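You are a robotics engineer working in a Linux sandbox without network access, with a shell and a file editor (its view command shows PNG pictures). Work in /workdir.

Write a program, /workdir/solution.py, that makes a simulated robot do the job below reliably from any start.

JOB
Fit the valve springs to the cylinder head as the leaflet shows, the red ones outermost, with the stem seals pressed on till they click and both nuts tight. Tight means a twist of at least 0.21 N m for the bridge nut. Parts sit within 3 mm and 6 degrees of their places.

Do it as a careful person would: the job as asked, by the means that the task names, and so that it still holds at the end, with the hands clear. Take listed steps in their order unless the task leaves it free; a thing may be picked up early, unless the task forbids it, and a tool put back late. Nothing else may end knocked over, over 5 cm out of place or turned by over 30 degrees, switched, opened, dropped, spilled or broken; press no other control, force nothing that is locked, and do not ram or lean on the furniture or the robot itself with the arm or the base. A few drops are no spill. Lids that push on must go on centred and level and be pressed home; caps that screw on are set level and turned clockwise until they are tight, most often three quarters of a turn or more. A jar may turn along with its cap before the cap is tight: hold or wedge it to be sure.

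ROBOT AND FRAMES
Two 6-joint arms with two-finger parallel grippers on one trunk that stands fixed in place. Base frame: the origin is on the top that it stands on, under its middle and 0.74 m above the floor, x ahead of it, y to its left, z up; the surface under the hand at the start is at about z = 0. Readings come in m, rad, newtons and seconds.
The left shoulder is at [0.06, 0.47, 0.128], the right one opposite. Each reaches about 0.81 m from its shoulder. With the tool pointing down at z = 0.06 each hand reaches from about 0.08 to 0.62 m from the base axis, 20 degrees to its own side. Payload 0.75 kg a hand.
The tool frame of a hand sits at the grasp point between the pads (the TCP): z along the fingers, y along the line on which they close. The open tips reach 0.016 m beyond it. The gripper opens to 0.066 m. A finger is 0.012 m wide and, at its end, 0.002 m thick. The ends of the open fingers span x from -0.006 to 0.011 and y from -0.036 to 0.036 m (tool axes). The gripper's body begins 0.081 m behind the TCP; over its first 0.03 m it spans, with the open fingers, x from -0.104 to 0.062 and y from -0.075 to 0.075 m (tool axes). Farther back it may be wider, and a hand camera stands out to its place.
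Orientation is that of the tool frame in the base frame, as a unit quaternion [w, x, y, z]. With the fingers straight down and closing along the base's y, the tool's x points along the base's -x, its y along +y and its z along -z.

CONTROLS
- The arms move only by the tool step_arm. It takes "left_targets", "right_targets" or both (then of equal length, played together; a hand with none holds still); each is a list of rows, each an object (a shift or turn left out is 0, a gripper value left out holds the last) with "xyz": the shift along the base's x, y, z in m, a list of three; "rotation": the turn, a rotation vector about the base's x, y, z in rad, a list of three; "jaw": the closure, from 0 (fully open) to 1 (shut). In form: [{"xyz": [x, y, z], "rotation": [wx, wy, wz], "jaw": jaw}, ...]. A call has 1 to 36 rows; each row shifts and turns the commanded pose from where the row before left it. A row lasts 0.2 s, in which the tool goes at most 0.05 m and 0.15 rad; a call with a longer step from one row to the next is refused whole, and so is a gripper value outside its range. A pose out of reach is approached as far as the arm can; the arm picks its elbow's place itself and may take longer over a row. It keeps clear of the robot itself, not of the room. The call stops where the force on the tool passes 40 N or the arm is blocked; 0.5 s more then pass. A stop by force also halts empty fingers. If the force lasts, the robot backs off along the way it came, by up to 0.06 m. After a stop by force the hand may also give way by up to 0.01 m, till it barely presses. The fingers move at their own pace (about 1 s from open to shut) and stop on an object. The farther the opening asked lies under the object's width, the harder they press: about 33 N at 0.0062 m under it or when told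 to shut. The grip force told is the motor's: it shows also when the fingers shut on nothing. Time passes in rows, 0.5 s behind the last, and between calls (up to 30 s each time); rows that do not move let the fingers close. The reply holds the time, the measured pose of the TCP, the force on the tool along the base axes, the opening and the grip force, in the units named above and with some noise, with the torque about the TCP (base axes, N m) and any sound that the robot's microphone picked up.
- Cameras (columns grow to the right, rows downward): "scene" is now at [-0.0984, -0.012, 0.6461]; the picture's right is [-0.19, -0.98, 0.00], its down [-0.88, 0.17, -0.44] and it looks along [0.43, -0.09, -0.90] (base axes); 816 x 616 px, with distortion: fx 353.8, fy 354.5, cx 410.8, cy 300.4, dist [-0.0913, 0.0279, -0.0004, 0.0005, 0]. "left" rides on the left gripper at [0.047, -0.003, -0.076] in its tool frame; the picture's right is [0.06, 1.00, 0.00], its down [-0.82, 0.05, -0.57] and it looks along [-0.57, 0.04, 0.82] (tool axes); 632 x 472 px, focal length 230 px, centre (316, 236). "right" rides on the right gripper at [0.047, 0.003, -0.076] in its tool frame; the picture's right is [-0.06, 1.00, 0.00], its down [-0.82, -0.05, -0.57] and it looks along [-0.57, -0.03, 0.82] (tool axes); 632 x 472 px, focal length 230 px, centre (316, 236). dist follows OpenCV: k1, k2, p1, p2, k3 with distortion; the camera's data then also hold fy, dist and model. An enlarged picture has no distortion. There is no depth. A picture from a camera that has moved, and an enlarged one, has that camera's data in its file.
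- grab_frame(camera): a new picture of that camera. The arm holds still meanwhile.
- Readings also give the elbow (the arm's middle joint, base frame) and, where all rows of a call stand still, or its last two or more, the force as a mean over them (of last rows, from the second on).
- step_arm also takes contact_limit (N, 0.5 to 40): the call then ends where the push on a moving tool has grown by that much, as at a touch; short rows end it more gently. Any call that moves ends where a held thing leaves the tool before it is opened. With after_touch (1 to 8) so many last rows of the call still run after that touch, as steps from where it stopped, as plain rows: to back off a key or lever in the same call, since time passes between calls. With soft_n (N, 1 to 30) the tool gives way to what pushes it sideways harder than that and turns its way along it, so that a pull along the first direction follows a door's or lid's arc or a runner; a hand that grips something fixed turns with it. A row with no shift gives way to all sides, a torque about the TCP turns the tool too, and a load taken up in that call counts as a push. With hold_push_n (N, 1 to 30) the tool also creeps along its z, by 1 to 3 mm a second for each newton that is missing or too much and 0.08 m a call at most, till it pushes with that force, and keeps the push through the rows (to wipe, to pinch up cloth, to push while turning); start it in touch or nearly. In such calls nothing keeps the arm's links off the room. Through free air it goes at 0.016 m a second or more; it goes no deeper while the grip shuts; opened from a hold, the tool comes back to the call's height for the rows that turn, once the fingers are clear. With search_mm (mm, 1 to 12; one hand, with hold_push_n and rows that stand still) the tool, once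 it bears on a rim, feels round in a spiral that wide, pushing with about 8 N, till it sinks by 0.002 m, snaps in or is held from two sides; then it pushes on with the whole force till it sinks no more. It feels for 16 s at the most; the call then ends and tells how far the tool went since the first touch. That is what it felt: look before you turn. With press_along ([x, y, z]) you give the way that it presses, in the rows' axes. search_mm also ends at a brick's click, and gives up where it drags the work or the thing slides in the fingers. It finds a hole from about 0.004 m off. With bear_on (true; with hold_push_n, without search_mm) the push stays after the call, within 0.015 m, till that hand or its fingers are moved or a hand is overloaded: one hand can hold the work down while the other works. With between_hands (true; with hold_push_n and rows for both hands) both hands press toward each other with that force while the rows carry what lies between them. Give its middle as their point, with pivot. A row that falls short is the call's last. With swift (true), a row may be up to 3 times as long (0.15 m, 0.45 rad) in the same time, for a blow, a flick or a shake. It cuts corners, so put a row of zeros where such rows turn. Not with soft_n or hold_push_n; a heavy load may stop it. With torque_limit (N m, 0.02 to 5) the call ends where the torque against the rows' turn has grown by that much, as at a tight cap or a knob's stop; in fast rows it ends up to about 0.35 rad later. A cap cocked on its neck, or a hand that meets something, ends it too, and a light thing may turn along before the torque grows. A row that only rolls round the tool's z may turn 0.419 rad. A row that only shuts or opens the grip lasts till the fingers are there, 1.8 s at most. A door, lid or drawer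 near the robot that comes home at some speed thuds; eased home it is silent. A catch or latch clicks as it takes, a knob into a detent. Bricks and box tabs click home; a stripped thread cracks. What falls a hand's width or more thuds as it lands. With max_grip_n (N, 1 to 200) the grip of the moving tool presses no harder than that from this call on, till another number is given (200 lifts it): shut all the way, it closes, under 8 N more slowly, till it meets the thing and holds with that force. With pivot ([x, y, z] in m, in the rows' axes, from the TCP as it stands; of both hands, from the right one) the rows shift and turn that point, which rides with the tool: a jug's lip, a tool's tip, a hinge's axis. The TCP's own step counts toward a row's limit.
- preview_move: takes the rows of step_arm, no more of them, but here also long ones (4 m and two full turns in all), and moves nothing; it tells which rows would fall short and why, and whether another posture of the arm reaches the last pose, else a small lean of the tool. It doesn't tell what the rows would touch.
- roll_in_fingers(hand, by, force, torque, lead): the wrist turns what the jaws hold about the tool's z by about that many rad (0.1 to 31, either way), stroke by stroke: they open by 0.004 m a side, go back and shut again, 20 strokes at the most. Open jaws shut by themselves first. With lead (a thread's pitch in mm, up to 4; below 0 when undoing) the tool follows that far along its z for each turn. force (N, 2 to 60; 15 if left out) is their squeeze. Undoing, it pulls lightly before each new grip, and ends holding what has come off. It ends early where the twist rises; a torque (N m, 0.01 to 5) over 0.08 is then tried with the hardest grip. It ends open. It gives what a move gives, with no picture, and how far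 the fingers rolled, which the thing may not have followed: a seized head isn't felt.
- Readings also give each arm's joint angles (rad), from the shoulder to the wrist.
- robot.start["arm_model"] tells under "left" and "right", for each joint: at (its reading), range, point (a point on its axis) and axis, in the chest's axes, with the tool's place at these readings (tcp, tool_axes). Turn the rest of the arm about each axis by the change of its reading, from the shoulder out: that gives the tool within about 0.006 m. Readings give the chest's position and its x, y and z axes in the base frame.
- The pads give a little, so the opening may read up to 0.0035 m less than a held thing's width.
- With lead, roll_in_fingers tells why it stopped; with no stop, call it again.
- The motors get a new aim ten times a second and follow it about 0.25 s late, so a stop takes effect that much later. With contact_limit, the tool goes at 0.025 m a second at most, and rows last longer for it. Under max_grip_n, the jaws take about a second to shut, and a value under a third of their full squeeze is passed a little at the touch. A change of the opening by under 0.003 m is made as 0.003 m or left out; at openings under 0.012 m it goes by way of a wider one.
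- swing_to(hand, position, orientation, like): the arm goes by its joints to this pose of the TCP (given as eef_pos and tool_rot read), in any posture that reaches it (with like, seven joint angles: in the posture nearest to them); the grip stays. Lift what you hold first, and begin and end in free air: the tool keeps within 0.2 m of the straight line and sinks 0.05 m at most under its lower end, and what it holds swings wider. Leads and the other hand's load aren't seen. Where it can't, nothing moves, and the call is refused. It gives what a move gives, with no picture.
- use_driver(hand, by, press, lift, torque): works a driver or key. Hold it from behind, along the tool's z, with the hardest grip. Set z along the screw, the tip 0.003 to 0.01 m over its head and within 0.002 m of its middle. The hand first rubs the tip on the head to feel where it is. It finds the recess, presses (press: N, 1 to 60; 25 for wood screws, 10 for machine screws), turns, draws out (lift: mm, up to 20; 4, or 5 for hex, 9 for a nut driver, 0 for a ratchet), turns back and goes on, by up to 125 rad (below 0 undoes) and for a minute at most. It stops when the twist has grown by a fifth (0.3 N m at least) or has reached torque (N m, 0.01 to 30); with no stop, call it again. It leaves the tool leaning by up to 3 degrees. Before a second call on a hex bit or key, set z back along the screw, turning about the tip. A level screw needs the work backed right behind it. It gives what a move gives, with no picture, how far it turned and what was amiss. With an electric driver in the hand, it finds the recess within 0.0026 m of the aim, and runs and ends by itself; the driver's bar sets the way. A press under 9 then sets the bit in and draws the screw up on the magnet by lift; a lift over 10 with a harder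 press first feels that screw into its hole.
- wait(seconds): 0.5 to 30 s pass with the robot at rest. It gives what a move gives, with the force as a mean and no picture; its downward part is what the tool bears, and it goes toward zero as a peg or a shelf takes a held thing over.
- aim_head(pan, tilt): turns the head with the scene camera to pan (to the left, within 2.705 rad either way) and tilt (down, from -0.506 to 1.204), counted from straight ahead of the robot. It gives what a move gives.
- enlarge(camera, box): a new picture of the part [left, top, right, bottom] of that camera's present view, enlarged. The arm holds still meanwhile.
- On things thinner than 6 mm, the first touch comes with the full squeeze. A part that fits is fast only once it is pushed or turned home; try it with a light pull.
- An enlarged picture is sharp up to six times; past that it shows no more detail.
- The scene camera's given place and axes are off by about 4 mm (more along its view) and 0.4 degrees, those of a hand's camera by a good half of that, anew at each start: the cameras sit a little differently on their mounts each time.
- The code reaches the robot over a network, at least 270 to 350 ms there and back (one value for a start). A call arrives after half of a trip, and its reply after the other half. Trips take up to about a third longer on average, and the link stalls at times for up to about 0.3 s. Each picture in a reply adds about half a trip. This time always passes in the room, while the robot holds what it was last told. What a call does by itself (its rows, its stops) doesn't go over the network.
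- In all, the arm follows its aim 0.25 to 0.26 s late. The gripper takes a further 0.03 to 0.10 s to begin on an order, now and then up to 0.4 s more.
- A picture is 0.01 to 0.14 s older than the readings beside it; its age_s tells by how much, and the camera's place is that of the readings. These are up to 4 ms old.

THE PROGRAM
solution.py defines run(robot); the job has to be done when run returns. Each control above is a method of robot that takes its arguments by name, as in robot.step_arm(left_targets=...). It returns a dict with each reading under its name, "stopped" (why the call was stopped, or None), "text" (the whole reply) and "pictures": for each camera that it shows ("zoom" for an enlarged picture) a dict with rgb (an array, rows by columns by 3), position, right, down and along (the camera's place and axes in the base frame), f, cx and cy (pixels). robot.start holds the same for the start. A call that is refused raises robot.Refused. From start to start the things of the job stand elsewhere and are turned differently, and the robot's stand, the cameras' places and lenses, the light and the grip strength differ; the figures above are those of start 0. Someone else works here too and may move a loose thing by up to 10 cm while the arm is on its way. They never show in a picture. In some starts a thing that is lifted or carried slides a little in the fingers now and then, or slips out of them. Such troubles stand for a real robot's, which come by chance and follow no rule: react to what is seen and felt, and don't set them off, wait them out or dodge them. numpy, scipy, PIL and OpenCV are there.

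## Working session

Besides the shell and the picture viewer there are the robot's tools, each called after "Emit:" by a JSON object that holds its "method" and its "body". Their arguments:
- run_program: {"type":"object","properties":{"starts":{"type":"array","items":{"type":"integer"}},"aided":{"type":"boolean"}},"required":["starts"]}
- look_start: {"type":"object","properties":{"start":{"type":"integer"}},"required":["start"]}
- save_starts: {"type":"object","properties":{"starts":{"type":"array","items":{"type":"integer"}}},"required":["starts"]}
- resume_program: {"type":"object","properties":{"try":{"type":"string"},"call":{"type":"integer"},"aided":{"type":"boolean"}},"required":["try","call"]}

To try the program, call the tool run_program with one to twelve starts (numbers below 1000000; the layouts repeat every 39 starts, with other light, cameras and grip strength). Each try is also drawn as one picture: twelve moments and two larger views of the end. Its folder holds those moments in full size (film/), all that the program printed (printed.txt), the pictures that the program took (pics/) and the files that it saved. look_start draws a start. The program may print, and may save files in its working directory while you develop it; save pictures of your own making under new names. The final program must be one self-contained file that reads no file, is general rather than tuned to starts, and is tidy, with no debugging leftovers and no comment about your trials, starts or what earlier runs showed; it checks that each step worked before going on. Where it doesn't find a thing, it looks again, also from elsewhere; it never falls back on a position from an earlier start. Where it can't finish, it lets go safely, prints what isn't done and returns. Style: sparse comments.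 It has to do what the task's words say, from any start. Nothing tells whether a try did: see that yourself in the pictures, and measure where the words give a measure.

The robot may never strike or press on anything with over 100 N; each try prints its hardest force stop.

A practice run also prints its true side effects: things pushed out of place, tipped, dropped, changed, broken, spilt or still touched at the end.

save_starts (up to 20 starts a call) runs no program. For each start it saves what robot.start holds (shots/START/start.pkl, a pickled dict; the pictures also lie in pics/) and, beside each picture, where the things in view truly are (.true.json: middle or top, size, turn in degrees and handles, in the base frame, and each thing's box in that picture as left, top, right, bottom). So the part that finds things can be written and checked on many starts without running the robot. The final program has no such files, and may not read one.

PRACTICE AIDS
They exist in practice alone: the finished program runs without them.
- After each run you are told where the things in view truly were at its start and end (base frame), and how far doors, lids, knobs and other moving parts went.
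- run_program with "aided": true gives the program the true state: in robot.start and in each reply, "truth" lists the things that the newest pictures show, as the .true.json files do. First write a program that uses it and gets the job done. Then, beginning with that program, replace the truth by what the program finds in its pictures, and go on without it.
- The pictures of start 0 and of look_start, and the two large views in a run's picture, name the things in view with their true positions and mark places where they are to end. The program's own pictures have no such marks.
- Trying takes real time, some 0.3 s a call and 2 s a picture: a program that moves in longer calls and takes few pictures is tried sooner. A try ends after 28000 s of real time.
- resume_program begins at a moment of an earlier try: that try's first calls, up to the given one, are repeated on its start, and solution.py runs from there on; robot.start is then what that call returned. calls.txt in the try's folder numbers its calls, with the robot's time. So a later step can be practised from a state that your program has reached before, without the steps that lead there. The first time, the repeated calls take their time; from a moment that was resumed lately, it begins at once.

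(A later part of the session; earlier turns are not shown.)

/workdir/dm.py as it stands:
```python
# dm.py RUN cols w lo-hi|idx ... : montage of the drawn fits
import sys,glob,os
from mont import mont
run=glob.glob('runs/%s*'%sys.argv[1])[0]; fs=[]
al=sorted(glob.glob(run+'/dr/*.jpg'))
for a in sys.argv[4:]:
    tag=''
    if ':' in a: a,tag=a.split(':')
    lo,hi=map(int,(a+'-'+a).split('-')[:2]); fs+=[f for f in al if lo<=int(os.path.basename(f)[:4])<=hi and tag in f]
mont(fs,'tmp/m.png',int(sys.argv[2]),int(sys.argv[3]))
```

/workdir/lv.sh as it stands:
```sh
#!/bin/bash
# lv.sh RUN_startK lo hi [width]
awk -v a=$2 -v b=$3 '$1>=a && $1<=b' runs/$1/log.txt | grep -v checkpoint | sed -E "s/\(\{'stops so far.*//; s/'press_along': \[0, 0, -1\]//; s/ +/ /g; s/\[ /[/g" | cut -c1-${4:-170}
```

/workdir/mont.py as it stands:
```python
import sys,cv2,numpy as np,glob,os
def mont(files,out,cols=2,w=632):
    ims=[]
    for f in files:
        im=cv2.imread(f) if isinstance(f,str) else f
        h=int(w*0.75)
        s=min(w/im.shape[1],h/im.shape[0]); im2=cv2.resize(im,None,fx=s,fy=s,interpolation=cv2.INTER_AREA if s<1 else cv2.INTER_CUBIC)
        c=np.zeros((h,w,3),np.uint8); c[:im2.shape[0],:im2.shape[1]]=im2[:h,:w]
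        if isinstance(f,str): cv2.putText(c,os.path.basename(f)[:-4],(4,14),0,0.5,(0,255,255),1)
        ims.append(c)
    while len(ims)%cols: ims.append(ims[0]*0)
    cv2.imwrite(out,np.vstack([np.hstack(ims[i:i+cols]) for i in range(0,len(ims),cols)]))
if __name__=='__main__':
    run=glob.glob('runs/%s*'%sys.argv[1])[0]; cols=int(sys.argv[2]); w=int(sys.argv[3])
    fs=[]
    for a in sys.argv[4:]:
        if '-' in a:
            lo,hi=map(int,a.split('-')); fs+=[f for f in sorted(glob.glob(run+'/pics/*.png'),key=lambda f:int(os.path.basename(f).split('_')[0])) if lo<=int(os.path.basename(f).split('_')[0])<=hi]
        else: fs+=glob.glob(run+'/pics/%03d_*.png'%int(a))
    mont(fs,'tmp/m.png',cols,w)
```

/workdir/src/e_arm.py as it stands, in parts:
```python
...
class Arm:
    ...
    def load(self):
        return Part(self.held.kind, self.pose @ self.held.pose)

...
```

```bash
cd /workdir && ./lv.sh 020_start5 1195 1345 210 | cut -c1-210 | head -150
```

```text
1195 2289 sight head 0.70 7 [0.2 -0.14 -0.25 0.01 0.66 0.01]
1196 2289 recheck nut 0.29 [273.2 57.3 138.9] t1 moved [0.67 -0.37 -1. ]
1196 2289 TRUTH bridge nut [0.275, 0.063, 0.139] tilt 0
1196 2289 over seat [0.67 -0.37 4.44] tilt 0.5
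1197 2291 > step l 2 [-0.9 2. -2.7] pos [279.4 65.4 151.9] F [2.7 -5.2 0.9] w 44.5 
1198 2292 > step l 1 [0. 0. 0.] 1.0 pos [279.7 65.3 150.5] F [2.6 -6.2 1.8] w 29.1 
1199 2303 > step l 36 [1.4 0.1 -3.5] {'torque_limit': 0.27} pos [280.1 67. 149.7] F [-2.8 4.8 0.1] w 29.1 
1200 2308 > step l 20 [0.3 -0.5 -0.6] {'torque_limit': 0.27} pos [280.2 65.9 149.6] F [-0.8 2.5 0.2] w 29.1 
1200 2308 stroke None q6 2.54 [-0.27, 0.14, 0.09] None
1201 2309 > step l 1 [0. 0. 0.] 0.33333333333333337 pos [280.8 65.6 149.8] F [-1. 0.9 -1.5] w 44.0 
1202 2317 > step l 36 [0.5 -0.8 5.5] pos [279.9 65.5 153.7] F [-0.9 2.5 -0.6] w 44.0 
1203 2322 > step l 20 [-0.3 0.2 -1.6] pos [280.7 64.7 152.7] F [0.6 -2.5 1.2] w 44.0 
1204 2322 sight head 0.71 7 [0.29 -0.04 -0.15 0.11 0.46 0.01]
1205 2322 recheck nut 0.31 [273.3 57.5 137.8] t0 moved [0.74 -0.2 -1.13]
1205 2322 TRUTH bridge nut [0.275, 0.063, 0.138] tilt 0
1205 2322 over seat [0.74 -0.2 3.31] tilt 0.4
1206 2325 > step l 2 [-1.9 0.7 -0.8] pos [281.2 64.3 150.8] F [3.6 -4. 0.5] w 44.0 
1207 2326 > step l 2 [-1.9 1.6 0.1] pos [279.9 66.3 148.9] F [1.1 -3.3 -0.4] w 44.0 
1208 2327 > step l 2 [-0.4 -0.6 1.3] pos [280.2 65.5 148.3] F [3.1 -6.1 0.6] w 44.0 
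1209 2328 > step l 2 [0.4 -2. 6.2] pos [279.8 66.3 151. ] F [0.2 -0.3 -2.3] w 44.0 
1210 2330 > step l 1 [0. 0. 0.] 1.0 pos [279.3 65.3 152.2] F [1.3 -2.9 0.6] w 28.6 
1211 2340 > step l 36 [-0.1 2.1 -9.2] {'torque_limit': 0.27} pos [280.7 67.8 151.2] F [0.7 0.3 0.7] w 28.3 
1212 2344 > step l 20 [0.4 -0.8 0.3] {'torque_limit': 0.27} pos [280.9 65.4 151.1] F [2.8 -4.4 3.1] w 28.3 
1212 2344 stroke None q6 2.55 [-0.12, 0.1, 0.1] None
1213 2346 > step l 1 [0. 0. 0.] 0.33333333333333337 pos [280.6 65.9 150.8] F [0.9 -3. -0.1] w 44.2 
1214 2354 > step l 36 [-0.7 -1.1 4.4] pos [277.8 65.8 155. ] F [-1.5 0.9 -0.2] w 44.2 
1215 2359 > step l 20 [-0.5 0.4 -0.6] pos [278.6 65.1 155.3] F [0.2 -0.8 0. ] w 44.2 
1216 2359 sight head 0.71 7 [0.21 0. -0.05 0.02 0.58 0.02]
1217 2359 recheck nut 0.30 [273.2 57.6 136.9] t1 moved [0.61 -0.13 -0.93]
1217 2359 TRUTH bridge nut [0.275, 0.063, 0.137] tilt 0
1217 2359 over seat [0.61 -0.13 2.38] tilt 0.5
1218 2361 > step l 2 [0.1 0.8 -2.5] pos [278.5 64.4 153. ] F [1.8 -3.7 1.2] w 44.2 
1219 2362 > step l 2 [1.4 1.2 -5.9] pos [278.5 65.5 149.6] F [-0.5 1. 0.5] w 44.2 
1220 2364 > step l 1 [0. 0. 0.] 1.0 pos [279.7 65.5 149.8] F [0.1 -1.6 3. ] w 28.3 
1221 2372 > step l 36 [-1.3 -1.6 1.6] {'torque_limit': 0.27} pos [280.1 66.9 149.3] F [-2.1 5.3 -1.9] w 28.3 
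1222 2376 > step l 20 [0.2 -0.3 0.2] {'torque_limit': 0.27} pos [280.4 66. 149.2] F [-0.3 1.6 0.2] w 28.3 
1222 2376 stroke None q6 2.55 [-0.01, 0.01, 0.09] None
1223 2378 > step l 1 [0. 0. 0.] 0.33333333333333337 pos [280.6 65.1 148.8] F [-0.2 -0.2 -0.6] w 44.2 
1224 2386 > step l 36 [0.3 -1. 5.1] pos [279.7 64.5 153.1] F [-0.8 0.9 -0.9] w 44.2 
1225 2391 > step l 20 [-0.2 0.2 -1.2] pos [280.3 63.5 153.7] F [0.3 0.7 0.2] w 44.2 
1226 2391 sight head 0.71 7 [0.26 -0.1 0.19 -0.06 0.56 0.01]
1227 2391 recheck nut 0.29 [273.3 57.3 136.1] t0 moved [0.69 -0.43 -0.82]
1227 2391 TRUTH bridge nut [0.275, 0.063, 0.136] tilt 0
1227 2391 over seat [0.69 -0.43 1.56] tilt 0.2
1228 2393 > step l 2 [-2.4 1.9 -3.2] pos [279.9 64. 148.7] F [2.2 -3.4 1.5] w 44.2 
1229 2394 > step l 2 [-0.5 2. 0.3] pos [279.3 65.4 148. ] F [1.8 -5.3 0.9] w 44.2 
1230 2395 > step l 1 [0. 0. 0.] 1.0 pos [279.6 66.3 147.8] F [3.4 -5.6 2.7] w 29.1 
1231 2406 > step l 36 [1.7 -0.7 -2.7] {'torque_limit': 0.27} pos [279.6 66.5 147.4] F [0.6 1.2 -0.4] w 29.1 
1232 2407 > step l 1 [0.1 -0.1 -0.1] {'torque_limit': 0.27} pos [279.6 66.5 147.4] F [-0.1 1. 1.1] w 29.1 
1232 2407 stroke None q6 0.79 [-0.01, 0.12, 0.04] None
1233 2409 > step l 1 [0. 0. 0.] 0.33333333333333337 pos [279.8 65.6 147.2] F [2.1 -3.4 1.6] w 44.0 
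1234 2417 > step l 36 [0.2 -0.4 3.8] pos [280.1 65.5 150.8] F [2.1 -2.4 1.3] w 44.0 
1235 2418 > step l 1 [-0. 0.1 -0.3] pos [279.9 65.8 150.8] F [-0.8 0.4 -0.6] w 44.0 
1236 2418 sight head 0.71 7 [0.29 -0.17 0.07 -0.05 0.51 0.03]
1237 2418 recheck nut 0.32 [273.2 57.4 135.3] t0 moved [0.6 -0.31 -0.76]
1237 2418 TRUTH bridge nut [0.275, 0.063, 0.135] tilt 0
1237 2418 over seat [0.6 -0.31 0.8 ] tilt 0.4
1238 2421 > step l 8 [1. 0. 40.9] pos [280. 65.1 182.3] F [-0.4 -0.1 -2.1] w 44.0 
1238 2421 ##### wind -113 0.0012 attempt 0
1239 2422 > step r 1 [0. 0. 0.] 0.33333333333333337 pos [254.7 -461.1 299.8] F [0.2 0.1 1.1] w 44.0 
1240 2427 > step l 19 [-36.4 415. 99. ] pos [246.9 477.5 297.9] F [2.8 -0.6 1.2] w 44.0 
1241 2435 > step r 36 [16.5 299.9 -106.7] pos [270.3 -166. 189.9] F [-1. -3.3 -1.8] w 44.0 
1242 2436 > step r 3 [-3. 4.7 -2.3] pos [267.9 -161.4 186.8] F [-1.5 -1.9 -1.1] w 44.0 
1243 2436 sight head 0.55 7 [2.1 -4.07 -3.27 0.48 5.28 -0.07]
1244 2436 recheck nut 0.41 [271.3 -164.5 141.6] t0 moved [1.45 3.77 3.06]
1244 2436 TRUTH bridge nut [0.275, -0.163, 0.142] tilt 0
1244 2436 over seat [1.45 3.77 7.06] tilt 0.3
1245 2440 > step r 5 [-1.1 -1. -33.3] pos [268.5 -159.9 158.9] F [0.9 0.5 2.5] w 44.0 
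1246 2441 > step r 1 [0. 0. 0.] 1.0 pos [267.1 -157. 158.4] F [1. 1.4 1.6] w 28.3 
1247 2452 > step r 36 [1.8 0.5 2.7] {'torque_limit': 0.27} pos [269. -156.9 157.7] F [1.6 2.4 -0.9] w 28.3 
1248 2457 > step r 20 [0.2 0.1 0.4] {'torque_limit': 0.27} pos [268.2 -157.6 157.8] F [1.9 2.8 2.4] w 28.3 
1248 2457 stroke None q6 2.50 [-0.09, 0.1, 0.11] None
1249 2458 > step r 1 [0. 0. 0.] 0.33333333333333337 pos [268.1 -157.6 157.7] F [1.4 2.1 1.1] w 44.2 
1250 2466 > step r 36 [1.1 0.1 4.3] pos [267.7 -160.5 158.3] F [0.3 -0.6 -0.3] w 44.2 
1251 2471 > step r 20 [0. -0.4 -0.6] pos [269.5 -160.5 159.3] F [-1.2 -1.5 -1.1] w 44.2 
1252 2471 sight head 0.57 7 [0.29 -0.54 0.19 0.09 -0.43 0.16]
1253 2471 recheck nut 0.34 [271.5 -164.3 141.0] t1 moved [1.62 4.02 -0.58]
1253 2471 TRUTH bridge nut [0.275, -0.163, 0.141] tilt 0
1253 2471 over seat [1.62 4.02 6.48] tilt 0.6
1254 2473 > step r 2 [-2.5 0.9 -1.8] pos [269.2 -158.3 158.1] F [2.4 3.4 0.7] w 44.2 
1255 2474 > step r 2 [3.1 -3. -0.5] pos [269.6 -158.8 156.9] F [2.1 3.7 0.8] w 44.2 
1256 2476 > step r 2 [-1.8 -0.4 0.2] pos [269. -159.7 156.3] F [3.4 4. 0.4] w 44.2 
1257 2477 > step r 1 [0. 0. 0.] 1.0 pos [265.7 -157.8 156.4] F [1.8 5.6 1.1] w 29.1 
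1258 2485 > step r 36 [1. 2.4 -2. ] {'torque_limit': 0.27} pos [270.7 -157.1 156. ] F [4.3 4.7 -0.2] w 29.1 
1259 2490 > step r 20 [0.3 -0. 0.1] {'torque_limit': 0.27} pos [268.1 -159.1 155.7] F [1.1 2.5 -1.7] w 29.1 
1259 2490 stroke None q6 2.50 [0.06, 0.19, 0.07] None
1260 2491 > step r 1 [0. 0. 0.] 0.33333333333333337 pos [268.9 -158.3 155.7] F [0.7 2.4 0.7] w 44.2 
1261 2500 > step r 36 [2. 0.6 4.8] pos [271. -160.6 162.4] F [-1.4 -2.1 -0.4] w 44.2 
1262 2504 > step r 20 [-0.1 -0.5 -0.9] pos [272.4 -158.5 161.5] F [0.1 -0.2 -0.2] w 44.2 
1263 2504 sight head 0.59 7 [1.3 -1.23 -3.96 0.52 6.68 0.04]
1264 2504 recheck nut 0.36 [271.3 -164.3 139.8] t1 moved [1.41 3.98 -1.14]
1264 2504 TRUTH bridge nut [0.275, -0.163, 0.14] tilt 0
1264 2504 over seat [1.41 3.98 5.33] tilt 0.7
1265 2507 > step r 2 [-4.2 -0.4 -5.4] pos [269.9 -158. 154.1] F [2.7 3.8 0.9] w 44.2 
1266 2508 > step r 2 [1.8 -3.4 1.2] pos [269. -159.4 154.3] F [2.5 4.7 0.8] w 44.2 
1267 2510 > step r 1 [0. 0. 0.] 1.0 pos [266. -157.5 154.5] F [1. 5.3 -0.7] w 28.3 
1268 2518 > step r 36 [0.5 2.4 -1.2] {'torque_limit': 0.27} pos [269.9 -157. 154.1] F [3.6 4.9 -0.6] w 28.3 
1269 2522 > step r 20 [0.4 0.1 -0.1] {'torque_limit': 0.27} pos [268.4 -158.6 153.8] F [0.5 1.4 0.1] w 28.3 
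1269 2522 stroke None q6 2.51 [0.07, 0.16, 0.05] None
1270 2524 > step r 1 [0. 0. 0.] 0.33333333333333337 pos [269. -159.1 153.9] F [0.7 1.7 -0.7] w 44.5 
1271 2532 > step r 36 [1.5 0.6 4.9] pos [271. -161.9 158.3] F [-0.9 -1.1 -0.4] w 44.5 
1272 2536 > step r 20 [-0.1 -0.3 -1. ] pos [272.5 -159.6 158.4] F [1.8 1.6 0.9] w 44.5 
1273 2536 sight head 0.62 7 [0.65 -1.45 -3.72 0.46 5.97 0.09]
1274 2536 recheck nut 0.32 [271.1 -164.1 138.8] t0 moved [1.16 4.16 -1.07]
1274 2536 TRUTH bridge nut [0.275, -0.163, 0.139] tilt 0
1274 2536 over seat [1.16 4.16 4.26] tilt 0.4
1275 2539 > step r 2 [-3.2 -0.1 -2.9] pos [271.1 -160. 154.9] F [2.7 4.4 0.4] w 44.5 
1276 2540 > step r 2 [-1. 0.1 0.1] pos [270.8 -159.9 154.9] F [2.7 3.2 0.3] w 44.5 
1277 2541 > step r 2 [-0.6 -0.1 0.1] pos [269.4 -159.3 154.7] F [2.8 4.1 1.1] w 44.5 
1278 2543 > step r 1 [0. 0. 0.] 1.0 pos [267.4 -157. 154.7] F [2. 4.9 0.1] w 28.8 
1279 2551 > step r 36 [2.4 -0.1 -2.5] {'torque_limit': 0.27} pos [268.6 -157. 154.1] F [2. 4.2 -1.4] w 28.8 
1280 2556 > step r 20 [0.3 0.2 0.2] {'torque_limit': 0.27} pos [268.1 -157.4 153.9] F [3. 5.3 0.4] w 28.8 
1280 2556 stroke None q6 2.50 [0.07, 0.2, 0.08] None
1281 2557 > step r 1 [0. 0. 0.] 0.33333333333333337 pos [268.6 -158.1 153.7] F [1.9 2.5 -0.1] w 43.7 
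1282 2565 > step r 36 [1.4 -0.4 3.8] pos [269.9 -163.5 156.1] F [-0.5 -2.3 -2.1] w 43.7 
1283 2570 > step r 20 [0.2 -0.1 -0.9] pos [272. -160.4 157.2] F [2.9 4.1 0.9] w 43.7 
1284 2570 sight head 0.62 7 [0.72 -1.71 -4.06 0.47 6.61 0.04]
1285 2570 recheck nut 0.33 [271.0 -164.1 138.0] t1 moved [1.07 4.2 -0.81]
1285 2570 TRUTH bridge nut [0.275, -0.163, 0.138] tilt 0
1285 2570 over seat [1.07 4.2 3.45] tilt 0.8
1286 2572 > step r 2 [-3.6 1.2 -2.5] pos [269.2 -158.5 155.6] F [3.6 3.8 0.5] w 43.7 
1287 2574 > step r 2 [2.8 -2.6 -0.8] pos [268.9 -159.8 154.2] F [2.1 4.3 1.2] w 43.7 
1288 2575 > step r 1 [0. 0. 0.] 1.0 pos [267.9 -156.9 154.1] F [2.4 6.8 -1.1] w 29.1 
1289 2584 > step r 36 [0.3 2.1 -2.7] {'torque_limit': 0.27} pos [268.2 -156.7 153.4] F [2.1 3.3 0.6] w 29.1 
1290 2589 > step r 20 [0.2 -0.1 0.2] {'torque_limit': 0.27} pos [268.1 -156.9 153.3] F [2.7 6.1 0.6] w 29.1 
1290 2589 stroke None q6 2.50 [0.01, 0.04, 0.1] None
1291 2590 > step r 1 [0. 0. 0.] 0.33333333333333337 pos [267.3 -158.6 152.9] F [0.6 1.4 0.6] w 44.0 
1292 2598 > step r 36 [1.3 -0.4 4.6] pos [269.4 -160.9 156.3] F [-0.4 1. 0.1] w 44.0 
1293 2603 > step r 20 [-0.1 -0.5 -0.8] pos [270.9 -160.3 156.6] F [1.1 0.6 -0.2] w 44.0 
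1294 2603 sight head 0.62 7 [0.85 -1.49 -3.36 0.43 5.7 0.11]
1295 2603 recheck nut 0.32 [270.9 -164.1 136.9] t1 moved [0.99 4.19 -1.1 ]
1295 2603 TRUTH bridge nut [0.275, -0.163, 0.137] tilt 0
1295 2603 over seat [0.99 4.19 2.35] tilt 0.6
1296 2606 > step r 2 [-2.9 0.5 -2.3] pos [270.3 -158.4 155.6] F [2.9 3.3 0.5] w 44.0 
1297 2607 > step r 2 [2.4 -2.8 -1.4] pos [269.3 -159.7 152.7] F [2.1 3.7 1.1] w 44.0 
1298 2608 > step r 1 [0. 0. 0.] 1.0 pos [266.5 -157.6 152.4] F [1. 5.5 2.1] w 28.3 
1299 2616 > step r 36 [0. 2.1 -2.3] {'torque_limit': 0.27} pos [269.6 -157.1 151.7] F [1.6 4.7 -0.2] w 28.3 
1300 2621 > step r 20 [0.3 -0.1 0.1] {'torque_limit': 0.27} pos [268.2 -158.6 151.5] F [0.7 1.1 0.4] w 28.3 
1300 2621 stroke None q6 2.50 [-0.07, -0.28, 0.1] None
1301 2622 > step r 1 [0. 0. 0.] 0.33333333333333337 pos [269.3 -158.1 151.3] F [1.9 2.9 -0.3] w 44.2 
1302 2631 > step r 36 [1.2 0.4 4.9] pos [269.9 -161.3 153.9] F [0.5 0.2 -1.6] w 44.2 
1303 2635 > step r 20 [-0.2 -0.4 -1. ] pos [271.4 -160.9 154.1] F [0.4 0.4 -0.3] w 44.2 
1304 2635 sight head 0.63 7 [0.55 -1.52 -3.56 0.36 5.49 0.14]
1305 2635 recheck nut 0.30 [270.8 -164.0 135.8] t1 moved [0.86 4.35 -1.04]
1305 2635 TRUTH bridge nut [0.275, -0.163, 0.136] tilt 0
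1305 2635 over seat [0.86 4.35 1.31] tilt 0.6
1306 2638 > step r 2 [-2.8 0.5 -2.3] pos [270.2 -159.9 152.8] F [3. 4.5 0.6] w 44.2 
1307 2639 > step r 1 [0. 0. 0.] 1.0 pos [268.5 -157. 152.1] F [2.6 7.5 0.5] w 28.8 
1308 2645 > step r 23 [2.8 -0.3 -2. ] {'torque_limit': 0.27} pos [268.1 -157.2 152. ] F [-1. 1.1 -0.4] w 28.8 
1308 2645 stroke None q6 -0.57 [0.13, -0.21, 0.05] None
```

```bash
cd /workdir && ./lv.sh 020_start5 1309 1370 260 | head -90; ./py dm.py 020_start5 3 520 1243-1243:sight 1252-1252:sight 1263-1263:sight 1195-1195:sight 1264-1264:part 1196-1196:part
```

```text
1309 2646 > step r 1 [0. 0. 0.] 0.33333333333333337 pos [270.2 -159.6 151.5] F [1.6 0.9 -0.4] w 44.0 
1310 2652 > step r 23 [1.3 -1. 3.4] pos [271.9 -160.9 153.5] F [0.9 2.3 -1.3] w 44.0 
1311 2652 sight head 0.62 7 [0.5 -1.54 -3.33 0.37 5.19 0.13]
1312 2652 recheck nut 0.28 [270.8 -163.9 135.7] t1 moved [0.9 4.42 -0.13]
1312 2652 TRUTH bridge nut [0.275, -0.163, 0.136] tilt 0
1312 2652 over seat [0.9 4.42 1.17] tilt 0.8
1313 2655 > step r 8 [3.7 0.6 38.5] pos [274.2 -160.9 186. ] F [0.1 -0.4 -2.9] w 44.0 
1313 2655 ##### wind -113 -inf attempt 0
1314 2656 > step r 1 [0. 0. 0.] 0.33333333333333337 pos [274.3 -160.8 186.3] F [0.3 0.1 -1.7] w 44.0 
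1315 2657 > step r 2 [-7.3 -1. -4.7] pos [271.5 -161.1 186.7] F [2.2 3.9 1.2] w 44.0 
1316 2657 sight head 0.57 7 [0.43 -2.78 -3.36 0.19 5.47 0.13]
1317 2657 recheck nut 0.36 [270.6 -163.4 135.7] t0 moved [0.69 4.95 -2.78]
1317 2657 TRUTH bridge nut [0.275, -0.163, 0.136] tilt 0
1317 2657 over seat [0.69 4.95 1.22] tilt 0.4
1318 2661 > step r 6 [-0.3 0.4 -40.7] pos [270.9 -161.8 153.8] F [0.6 0.3 2.2] w 44.0 
1319 2662 > step r 2 [0.3 3.3 3. ] pos [270.1 -162.7 151.7] F [-0.3 -2. -0.5] w 44.0 
1320 2663 > step r 2 [0.4 1.7 2.8] pos [270.1 -160.3 152. ] F [-0.2 -1.6 -1. ] w 44.0 
1321 2664 > step r 1 [0. 0. 0.] 1.0 pos [268. -156.9 152.4] F [-1.7 -0.6 -0.5] w 29.1 
1322 2672 > step r 36 [0. -3.7 -3.5] {'torque_limit': 0.27} pos [268.4 -156.7 151.5] F [0.7 3.4 0.9] w 29.1 
1323 2677 > step r 20 [0.2 -0. 0.3] {'torque_limit': 0.27} pos [268.4 -156.9 151.4] F [1.5 1.9 3.6] w 29.1 
1323 2677 stroke None q6 2.50 [-0.13, -0.14, 0.1] None
1324 2678 > step r 1 [0. 0. 0.] 0.33333333333333337 pos [269.4 -157.5 151.4] F [1.3 1.8 0.9] w 44.0 
1325 2687 > step r 36 [0.6 -1.4 2.7] pos [270.1 -160.5 151.1] F [0. 1.1 0.3] w 44.0 
1326 2691 > step r 20 [0.3 -0.1 -0.8] pos [270.8 -161.5 150.9] F [-0.5 -0.4 0.4] w 44.0 
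1327 2691 sight head 0.61 7 [0.27 -0.46 -2.83 0.56 4.54 0.07]
1328 2691 recheck nut 0.29 [270.4 -163.5 134.3] t1 moved [0.42 4.76 -1.46]
1328 2691 TRUTH bridge nut [0.275, -0.163, 0.135] tilt 0
1328 2691 over seat [0.42 4.76 -0.24] tilt 0.6
1329 2694 > step r 2 [-2.9 0.1 -2. ] pos [269.6 -160.6 148.8] F [2.8 4.2 0.4] w 44.0 
1330 2695 > step r 2 [2.6 -0.1 2.7] pos [271. -160.2 149.7] F [2.8 4. -0.1] w 44.0 
1331 2696 > step r 2 [0.3 0.7 2.5] pos [269.5 -160.8 149.8] F [0.6 0.5 -1. ] w 44.0 
1332 2698 > step r 1 [0. 0. 0.] 1.0 pos [267.3 -157.6 150.2] F [-1. 3.4 -1.6] w 28.6 
1333 2706 > step r 36 [-0.9 0.1 -5.6] {'torque_limit': 0.27} pos [250.4 -156.6 150.5] F [-13.3 -3.8 4.9] w 8.7 
1334 2707 > step r 20 [0.3 -0.1 0.2] {'torque_limit': 0.27} pos [248.9 -153.8 151.1] F [-1.4 0.1 -0.4] w 0.0 stopped in row 2 (right hand): the held thing left the tool; the commanded pose is now the measured one {'stopped in row 2 (right hand)': 'the held thi
1334 2707 stroke stopped in row 2 (right hand): the held thing left the tool; the commanded pose is now the measured one q6 1.17 [0.04, -0.04, -0.05] None
1335 2709 > step r 1 [0. 0. 0.] 0.33333333333333337 pos [248.7 -154. 151.1] F [-0.9 -0.8 -0.8] w 44.2 
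1335 2709 TROUBLE the right arm was stopped: stopped in row 2 (right hand): the held thing left the tool; the commanded pose is now the measured one
1336 2710 > step l 1 [0. 0. 0.] 0.2727272727272727 pos [244.7 478.7 296.5] F [-0.6 0.3 -1.2] w 47.9 
1337 2711 > step r 1 [0. 0. 0.] 0.26969696969696966 pos [249.3 -154.1 151.3] F [0.1 -0.9 -1. ] w 48.2 
1338 2713 > step r 5 [0.4 -0.1 35.4] pos [249.1 -155.1 178.6] F [-0.5 -0.1 -4.1] w 48.2 
1338 2713 ##### wind -113 -inf attempt 1
1339 2714 > step r 1 [0. 0. 0.] 0.33333333333333337 pos [248.8 -154.8 179.5] F [-1.1 -0.9 -2.6] w 44.2 
1340 2722 > step r 36 [22. -6.7 4.7] pos [269.6 -159.7 190.3] F [-1.3 -2.3 -1.4] w 44.2 
1341 2724 > step r 5 [-0.5 -0.5 -1.7] pos [270.5 -160. 190.5] F [-0.9 -1.6 -1.3] w 44.2 
1342 2724 sight head 0.56 7 [0.69 -1.47 -2.68 0.09 4.16 0.13]
1343 2724 recheck nut 0.37 [270.5 -163.2 134.1] t0 moved [0.57 5.11 -4.39]
1343 2724 TRUTH bridge nut [0.275, -0.163, 0.134] tilt 0
1343 2724 over seat [0.57 5.11 -0.39] tilt 0.3
1344 2727 > step r 7 [0.2 -0.1 -46. ] pos [270.9 -158.8 148.7] F [0.3 1.2 1.9] w 44.2 
1345 2729 > step r 2 [-0.7 -1.7 7.4] pos [270.2 -159.5 147.8] F [1.6 4.2 1.3] w 44.2 
1346 2730 > step r 2 [-0.4 -1.3 1.9] pos [270.3 -161.3 149.9] F [2.3 4.6 0.7] w 44.2 
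1347 2731 > step r 1 [0. 0. 0.] 1.0 pos [266.5 -157.8 150.1] F [2.6 7.4 0.1] w 29.1 
1348 2740 > step r 36 [-0.2 2.6 -3.1] {'torque_limit': 0.27} pos [249.3 -161.5 151.3] F [-0.7 -0.3 0. ] w 0.0 stopped in row 36 (right hand): the held thing left the tool; the commanded pose is now the measured one {'stopped in row 36 (right hand)': 'the held 
1348 2740 stroke stopped in row 36 (right hand): the held thing left the tool; the commanded pose is now the measured one q6 0.92 [-0.02, -0.06, -0.08] None
1349 2741 > step r 1 [0. 0. 0.] 0.33333333333333337 pos [250.4 -161. 151.1] F [0.6 0.9 0. ] w 44.2 
1349 2741 TROUBLE the right arm was stopped: stopped in row 36 (right hand): the held thing left the tool; the commanded pose is now the measured one
1350 2743 > step l 1 [0. 0. 0.] 0.21363636363636362 pos [245.2 478.8 296.6] F [-2.2 0.8 -1.5] w 52.1 
1351 2744 > step r 1 [0. 0. 0.] 0.26969696969696966 pos [250.3 -161.1 150.9] F [0.4 2. -0.3] w 48.2 
1352 2746 > step r 5 [1.1 0.6 34.7] pos [250.1 -161.7 177.8] F [0.9 1.1 -2.9] w 48.2 
1352 2746 ##### wind -113 -inf attempt 2
1353 2747 > step r 1 [0. 0. 0.] 0.33333333333333337 pos [250.7 -161.4 178.9] F [0.6 0.1 -2.7] w 44.2 
1354 2755 > step r 36 [21.8 -0. 5.3] pos [270.1 -161.1 190.4] F [-1.9 -2.4 -1.8] w 44.2 
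1355 2757 > step r 3 [-1.2 -0.3 -1.3] pos [270.6 -160.8 190.5] F [-2.5 -2. -1.3] w 44.2 
1356 2757 sight head 0.57 7 [0.63 -1.7 -3.55 0.2 5.49 0.09]
1357 2757 recheck nut 0.38 [270.6 -162.9 134.1] t1 moved [0.66 5.41 -4.36]
1357 2757 TRUTH bridge nut [0.275, -0.163, 0.134] tilt 0
1357 2757 over seat [0.66 5.41 -0.36] tilt 0.5
1358 2760 > step r 7 [-1.8 1.6 -45.5] pos [271.1 -159.9 148.5] F [-0.7 1.1 1.9] w 44.2 
1359 2761 > step r 2 [1.4 -2.7 7.4] pos [270.8 -160.8 148.7] F [1.7 3.9 0.4] w 44.2 
1360 2763 > step r 1 [0. 0. 0.] 1.0 pos [268.4 -157.1 148.8] F [3.1 9.2 0.6] w 29.1 
1361 2769 > step r 36 [0.3 1.9 -1.4] {'torque_limit': 0.27} pos [279.5 -175.2 147.8] F [-0.2 0.2 0. ] w 0.0 stopped in row 22 (right hand): the held thing left the tool; the commanded pose is now the measured one {'stopped in row 22 (right hand)': 'the held th
1361 2769 stroke stopped in row 22 (right hand): the held thing left the tool; the commanded pose is now the measured one q6 -0.90 [0.01, -0.03, -0.02] None
1362 2771 > step r 1 [0. 0. 0.] 0.33333333333333337 pos [280.2 -175.3 147.7] F [-0.1 -0.1 -0.4] w 43.4 
1362 2771 TROUBLE the right arm was stopped: stopped in row 22 (right hand): the held thing left the tool; the commanded pose is now the measured one
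1363 2772 > step l 1 [0. 0. 0.] 0.15000000000000013 pos [245.5 478.8 297. ] F [-0.5 0.2 -1.6] w 56.0 
1364 2773 > step r 1 [0. 0. 0.] 0.28181818181818186 pos [279.9 -175.1 147.7] F [-0.3 0.4 0.6] w 47.6 
1365 2775 > step r 5 [0.3 0.5 35.1] pos [279.9 -175.1 175.2] F [0.5 -0.5 -2.7] w 47.6 
1365 2775 ##### wind -113 -inf attempt 3
1366 2776 > step r 1 [0. 0. 0.] 0.33333333333333337 pos [280.1 -174.8 176.5] F [0. 1.7 -2.1] w 43.4 
1367 2781 > step r 20 [-11.4 15.2 8.5] pos [268.8 -160.6 188. ] F [-1. -2.1 -1.9] w 43.4 
1368 2781 sight head 0.57 7 [0.72 -1.23 -2.67 0.38 4.87 -0.03]
1369 2781 recheck nut 0.36 [270.4 -162.8 134.2] t1 moved [0.47 5.52 -4.26]
1369 2781 TRUTH bridge nut [0.275, -0.163, 0.134] tilt 0
1369 2781 over seat [0.47 5.52 -0.26] tilt 0.6
1370 2784 > step r 6 [0.9 -3.4 -48.2] pos [270.6 -161.9 147.8] F [1.2 0.7 1.3] w 43.4 
```

View /workdir/tmp/m.png

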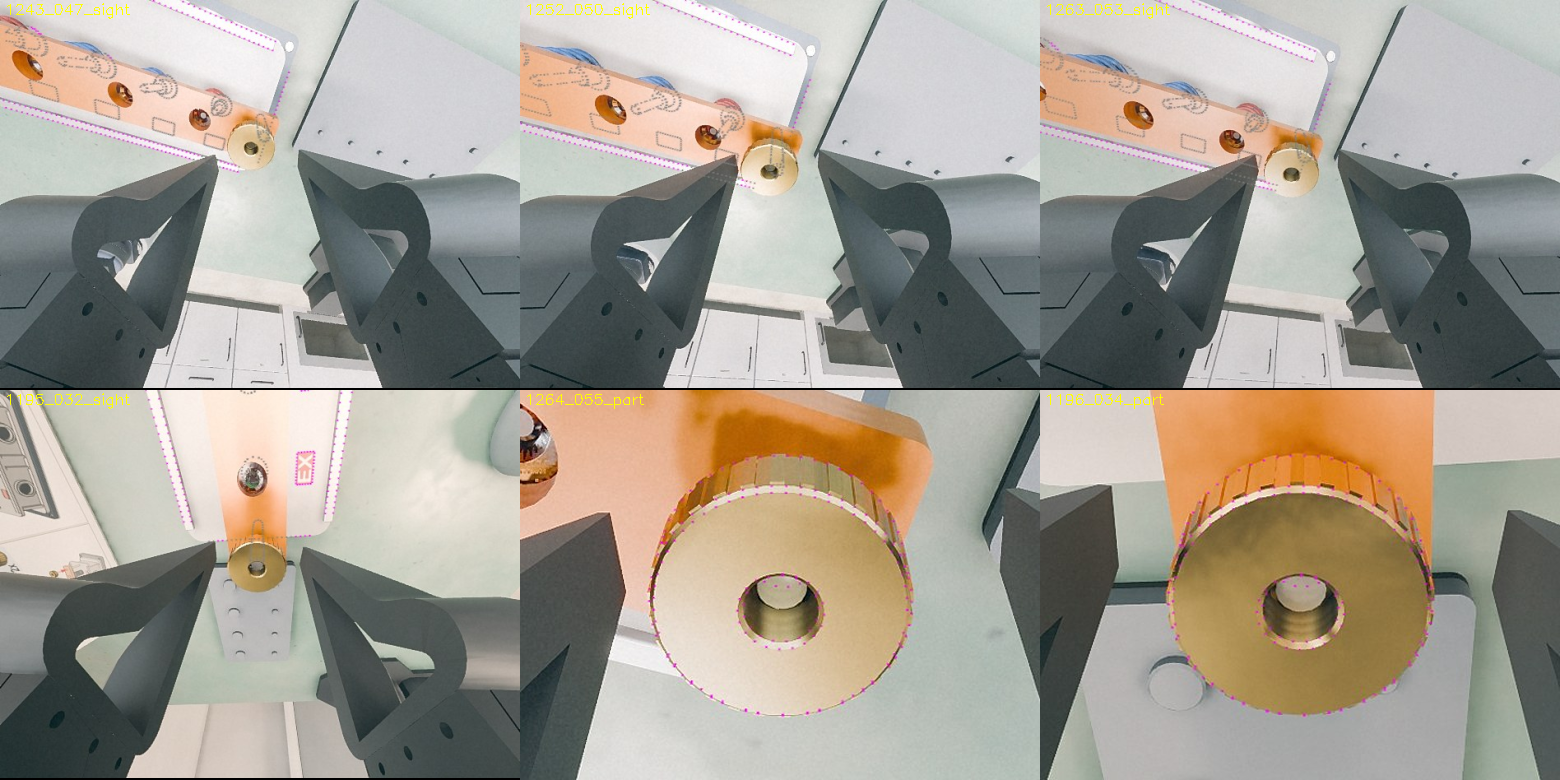

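```bash
cd /workdir && ls runs/020_start5 | head -30; cat > tmp/q.py <<'E'
import pickle
c=pickle.load(open('/workdir/runs/020_start5/calls.pkl','rb'))
for n,name,kw,r in c:
    if n in (1333,1334,1348): print(n,name,{k:v for k,v in r.items() if k not in('truth',) and not k.startswith('left')}); print()
for n,name,kw,r in c[::-1]:
    if r.get('truth'):
        for t in r['truth']:
            if 'nut' in t['name']: print(t)
        break
E
./py tmp/q.py | cut -c1-1500; ls runs; free -m; grep -n "roll_in" -r exp old/*/* 2>/dev/null | head
```

```text
calls.pkl
calls.txt
cp_adv_nut-113_0.pkl
cp_hover_nut-113.pkl
cp_win_-113-inf_0.pkl
cp_win_-113-inf_1.pkl
cp_win_-113-inf_2.pkl
cp_win_-113-inf_3.pkl
cp_win_-113-inf_4.pkl
cp_win_-113-inf_5.pkl
cp_win_-113-inf_6.pkl
cp_win_-113-inf_7.pkl
cp_win_-113-inf_8.pkl
cp_win_-113-inf_9.pkl
cp_win_-1130.00_0.pkl
cp_win_1130.00_0.pkl
dr
film
film.png
keep
log.txt
pics
printed.txt
solution.py
1333 step_arm {'stopped': None, 'text': "clock: 2706.0\nleft_eef_pos: [0.2446, 0.4787, 0.2966]\nleft_tool_rot: [-0.018, -0.006, 0.999, 0.025]\nleft_wrist_force: [-0.3, 0.0, 0.5]\nleft_torque: [0.04, -0.01, -0.03]\nleft_grip_width: 0.044\nleft_grip_force: 0.0\nleft_joint angles: [0.007, -0.52, 0.0, 1.827, -0.052, 1.873, 0.003]\nleft_elbow: [-0.037, 0.471, 0.418]\nright_eef_pos: [0.2504, -0.1566, 0.1505]\nright_tool_rot: [-0.031, 0.039, 0.999, 0.021]\nright_wrist_force: [-13.3, -3.8, 4.9]\nright_torque: [-0.24, 0.12, 0.28]\nright_grip_width: 0.0087\nright_grip_force: 27.5\nright_joint angles: [0.984, 0.052, 0.0, 1.772, 0.079, 1.314, 1.042]\nright_elbow: [0.1022, -0.407, 0.4249]\nright joints allow a turn about the tool's z of: [1.92, -4.014]\nchest position: [-0.0001, 0.0, 0.1279]\nchest axes: [[1.0, 0.0, 0.0001], [0.0, 1.0, 0.0], [-0.0001, 0.0, 1.0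]]\nhead pan, tilt: [-0.002, 0.949]\nstops so far: 2, the hardest at 43 N", 'clock': 2706.0, 'right_eef_pos': [0.2504, -0.1566, 0.1505], 'right_tool_rot': [-0.031, 0.039, 0.999, 0.021], 'right_wrist_force': [-13.3, -3.8, 4.9], 'right_torque': [-0.24, 0.12, 0.28], 'right_grip_width': 0.0087, 'right_grip_force': 27.5, 'right_joint angles': [0.984, 0.052, 0.0, 1.772, 0.079, 1.314, 1.042], 'right_elbow': [0.1022, -0.407, 0.4249], "right joints allow a turn about the tool's z of": [1.92, -4.014], 'chest position': [-0.0001, 0.0, 0.1279], 'chest axes': [[1.0, 0.0, 0.0001], [0.0, 1.0, 0.0], [-0.0001, 0.0, 1.0]], 'head pan, tilt': [-0.002, 0

1334 step_arm {'stopped': 'stopped in row 2 (right hand): the held thing left the tool; the commanded pose is now the measured one', 'text': "clock: 2707.3\nleft_eef_pos: [0.2446, 0.4787, 0.2966]\nleft_tool_rot: [-0.018, -0.006, 0.999, 0.025]\nleft_wrist_force: [-0.1, 0.0, -0.3]\nleft_torque: [-0.03, -0.01, 0.0]\nleft_grip_width: 0.044\nleft_grip_force: 0.0\nleft_joint angles: [0.007, -0.52, 0.0, 1.827, -0.052, 1.873, 0.003]\nleft_elbow: [-0.037, 0.471, 0.418]\nright_eef_pos: [0.2489, -0.1538, 0.1511]\nright_tool_rot: [-0.033, 0.103, 0.994, 0.024]\nright_wrist_force: [-1.4, 0.1, -0.4]\nright_torque: [0.04, -0.04, -0.05]\nright_grip_width: 0.0\nright_grip_force: 14.2\nright_joint angles: [0.988, 0.052, 0.0, 1.77, 0.086, 1.311, 1.173]\nright_elbow: [0.1009, -0.407, 0.4249]\nright joints allow a turn about the tool's z of: [1.745, -4.189]\nchest position: [-0.0001, 0.0, 0.1279]\nchest axes: [[1.0, 0.0, 0.0], [0.0, 1.0, 0.0], [0.0, 0.0, 1.0]]\nhead pan, tilt: [-0.002, 0.949]\nstops so far: 2, the hardest at 43 N\nstopped in row 2 (right hand): the held thing left the tool; the commanded pose is now the measured one", 'clock': 2707.3, 'right_eef_pos':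 [0.2489, -0.1538, 0.1511], 'right_tool_rot': [-0.033, 0.103, 0.994, 0.024], 'right_wrist_force': [-1.4, 0.1, -0.4], 'right_torque': [0.04, -0.04, -0.05], 'right_grip_width': 0.0, 'right_grip_force': 14.2, 'right_joint angles': [0.988, 0.052, 0.0, 1.77, 0.086, 1.311, 1.173], 'right_elbow': [0.1009, -0.407, 0.4249], "right joints allow

1348 step_arm {'stopped': 'stopped in row 36 (right hand): the held thing left the tool; the commanded pose is now the measured one', 'text': "clock: 2739.8\nleft_eef_pos: [0.245, 0.4788, 0.2968]\nleft_tool_rot: [-0.019, -0.006, 0.999, 0.025]\nleft_wrist_force: [-0.3, 0.0, 0.5]\nleft_torque: [-0.01, 0.04, 0.0]\nleft_grip_width: 0.0479\nleft_grip_force: 0.0\nleft_joint angles: [0.007, -0.518, 0.0, 1.826, -0.052, 1.873, 0.003]\nleft_elbow: [-0.037, 0.471, 0.418]\nright_eef_pos: [0.2493, -0.1615, 0.1513]\nright_tool_rot: [-0.034, -0.02, 0.999, 0.017]\nright_wrist_force: [-0.7, -0.3, 0.0]\nright_torque: [-0.02, -0.06, -0.08]\nright_grip_width: 0.0\nright_grip_force: 20.1\nright_joint angles: [0.979, 0.045, 0.0, 1.777, 0.077, 1.332, 0.92]\nright_elbow: [0.1011, -0.4088, 0.4251]\nright joints allow a turn about the tool's z of: [2.094, -3.84]\nchest position: [-0.0001, 0.0, 0.1279]\nchest axes: [[1.0, 0.0001, 0.0], [-0.0001, 1.0, 0.0], [0.0, 0.0, 1.0]]\nhead pan, tilt: [-0.002, 0.949]\nstops so far: 2, the hardest at 43 N\nstopped in row 36 (right hand): the held thing left the tool; the commanded pose is now the measured one", 'clock': 2739.8, 'right_eef_pos': [0.2493, -0.1615, 0.1513], 'right_tool_rot': [-0.034, -0.02, 0.999, 0.017], 'right_wrist_force': [-0.7, -0.3, 0.0], 'right_torque': [-0.02, -0.06, -0.08], 'right_grip_width': 0.0, 'right_grip_force': 20.1, 'right_joint angles': [0.979, 0.045, 0.0, 1.777, 0.077, 1.332, 0.92], 'right_elbow':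 [0.1011, -0.4088, 0.4251], "right j

{'name': 'bridge nut', 'centre': [0.273, -0.165, 0.134], 'size': [0.03, 0.03, 0.015], 'yaw': -132.0, 'tilt': 0, 'foot_top_z': [0.127, 0.142]}
{'name': 'bridge nut', 'centre': [0.275, 0.061, 0.135], 'size': [0.03, 0.03, 0.015], 'yaw': 9.0, 'tilt': 0, 'foot_top_z': [0.128, 0.143]}
003_start0
004_start0
005_start0
006_start0
007_start0
007_start1
007_start2
007_start3
008_start0
009_start0
010_start10
010_start2
010_start31
010_start33
011_start0
011_start1
011_start10
011_start11
011_start2
011_start3
011_start4
011_start5
011_start6
011_start7
011_start8
011_start9
012_start1
012_start6
013_start10
013_start13
013_start2
013_start30
013_start31
013_start4
014_start1
014_start6
015_start1
016_start1
016_start5
016_start6
016_start8
017_start5
018_start5
019_start1
020_start5
               total        used        free      shared  buff/cache   available
Mem:            3984         358        3523          13         330        3625
Swap:              0           0           0
old/c2/z_dev.py:44:            if name in ("step_arm", "roll_in_fingers", "wait"):
old/c3/z_dev.py:49:            if name in ("step_arm", "roll_in_fingers", "wait"):
old/src_013/z_dev.py:44:            if name in ("step_arm", "roll_in_fingers", "wait"):
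```

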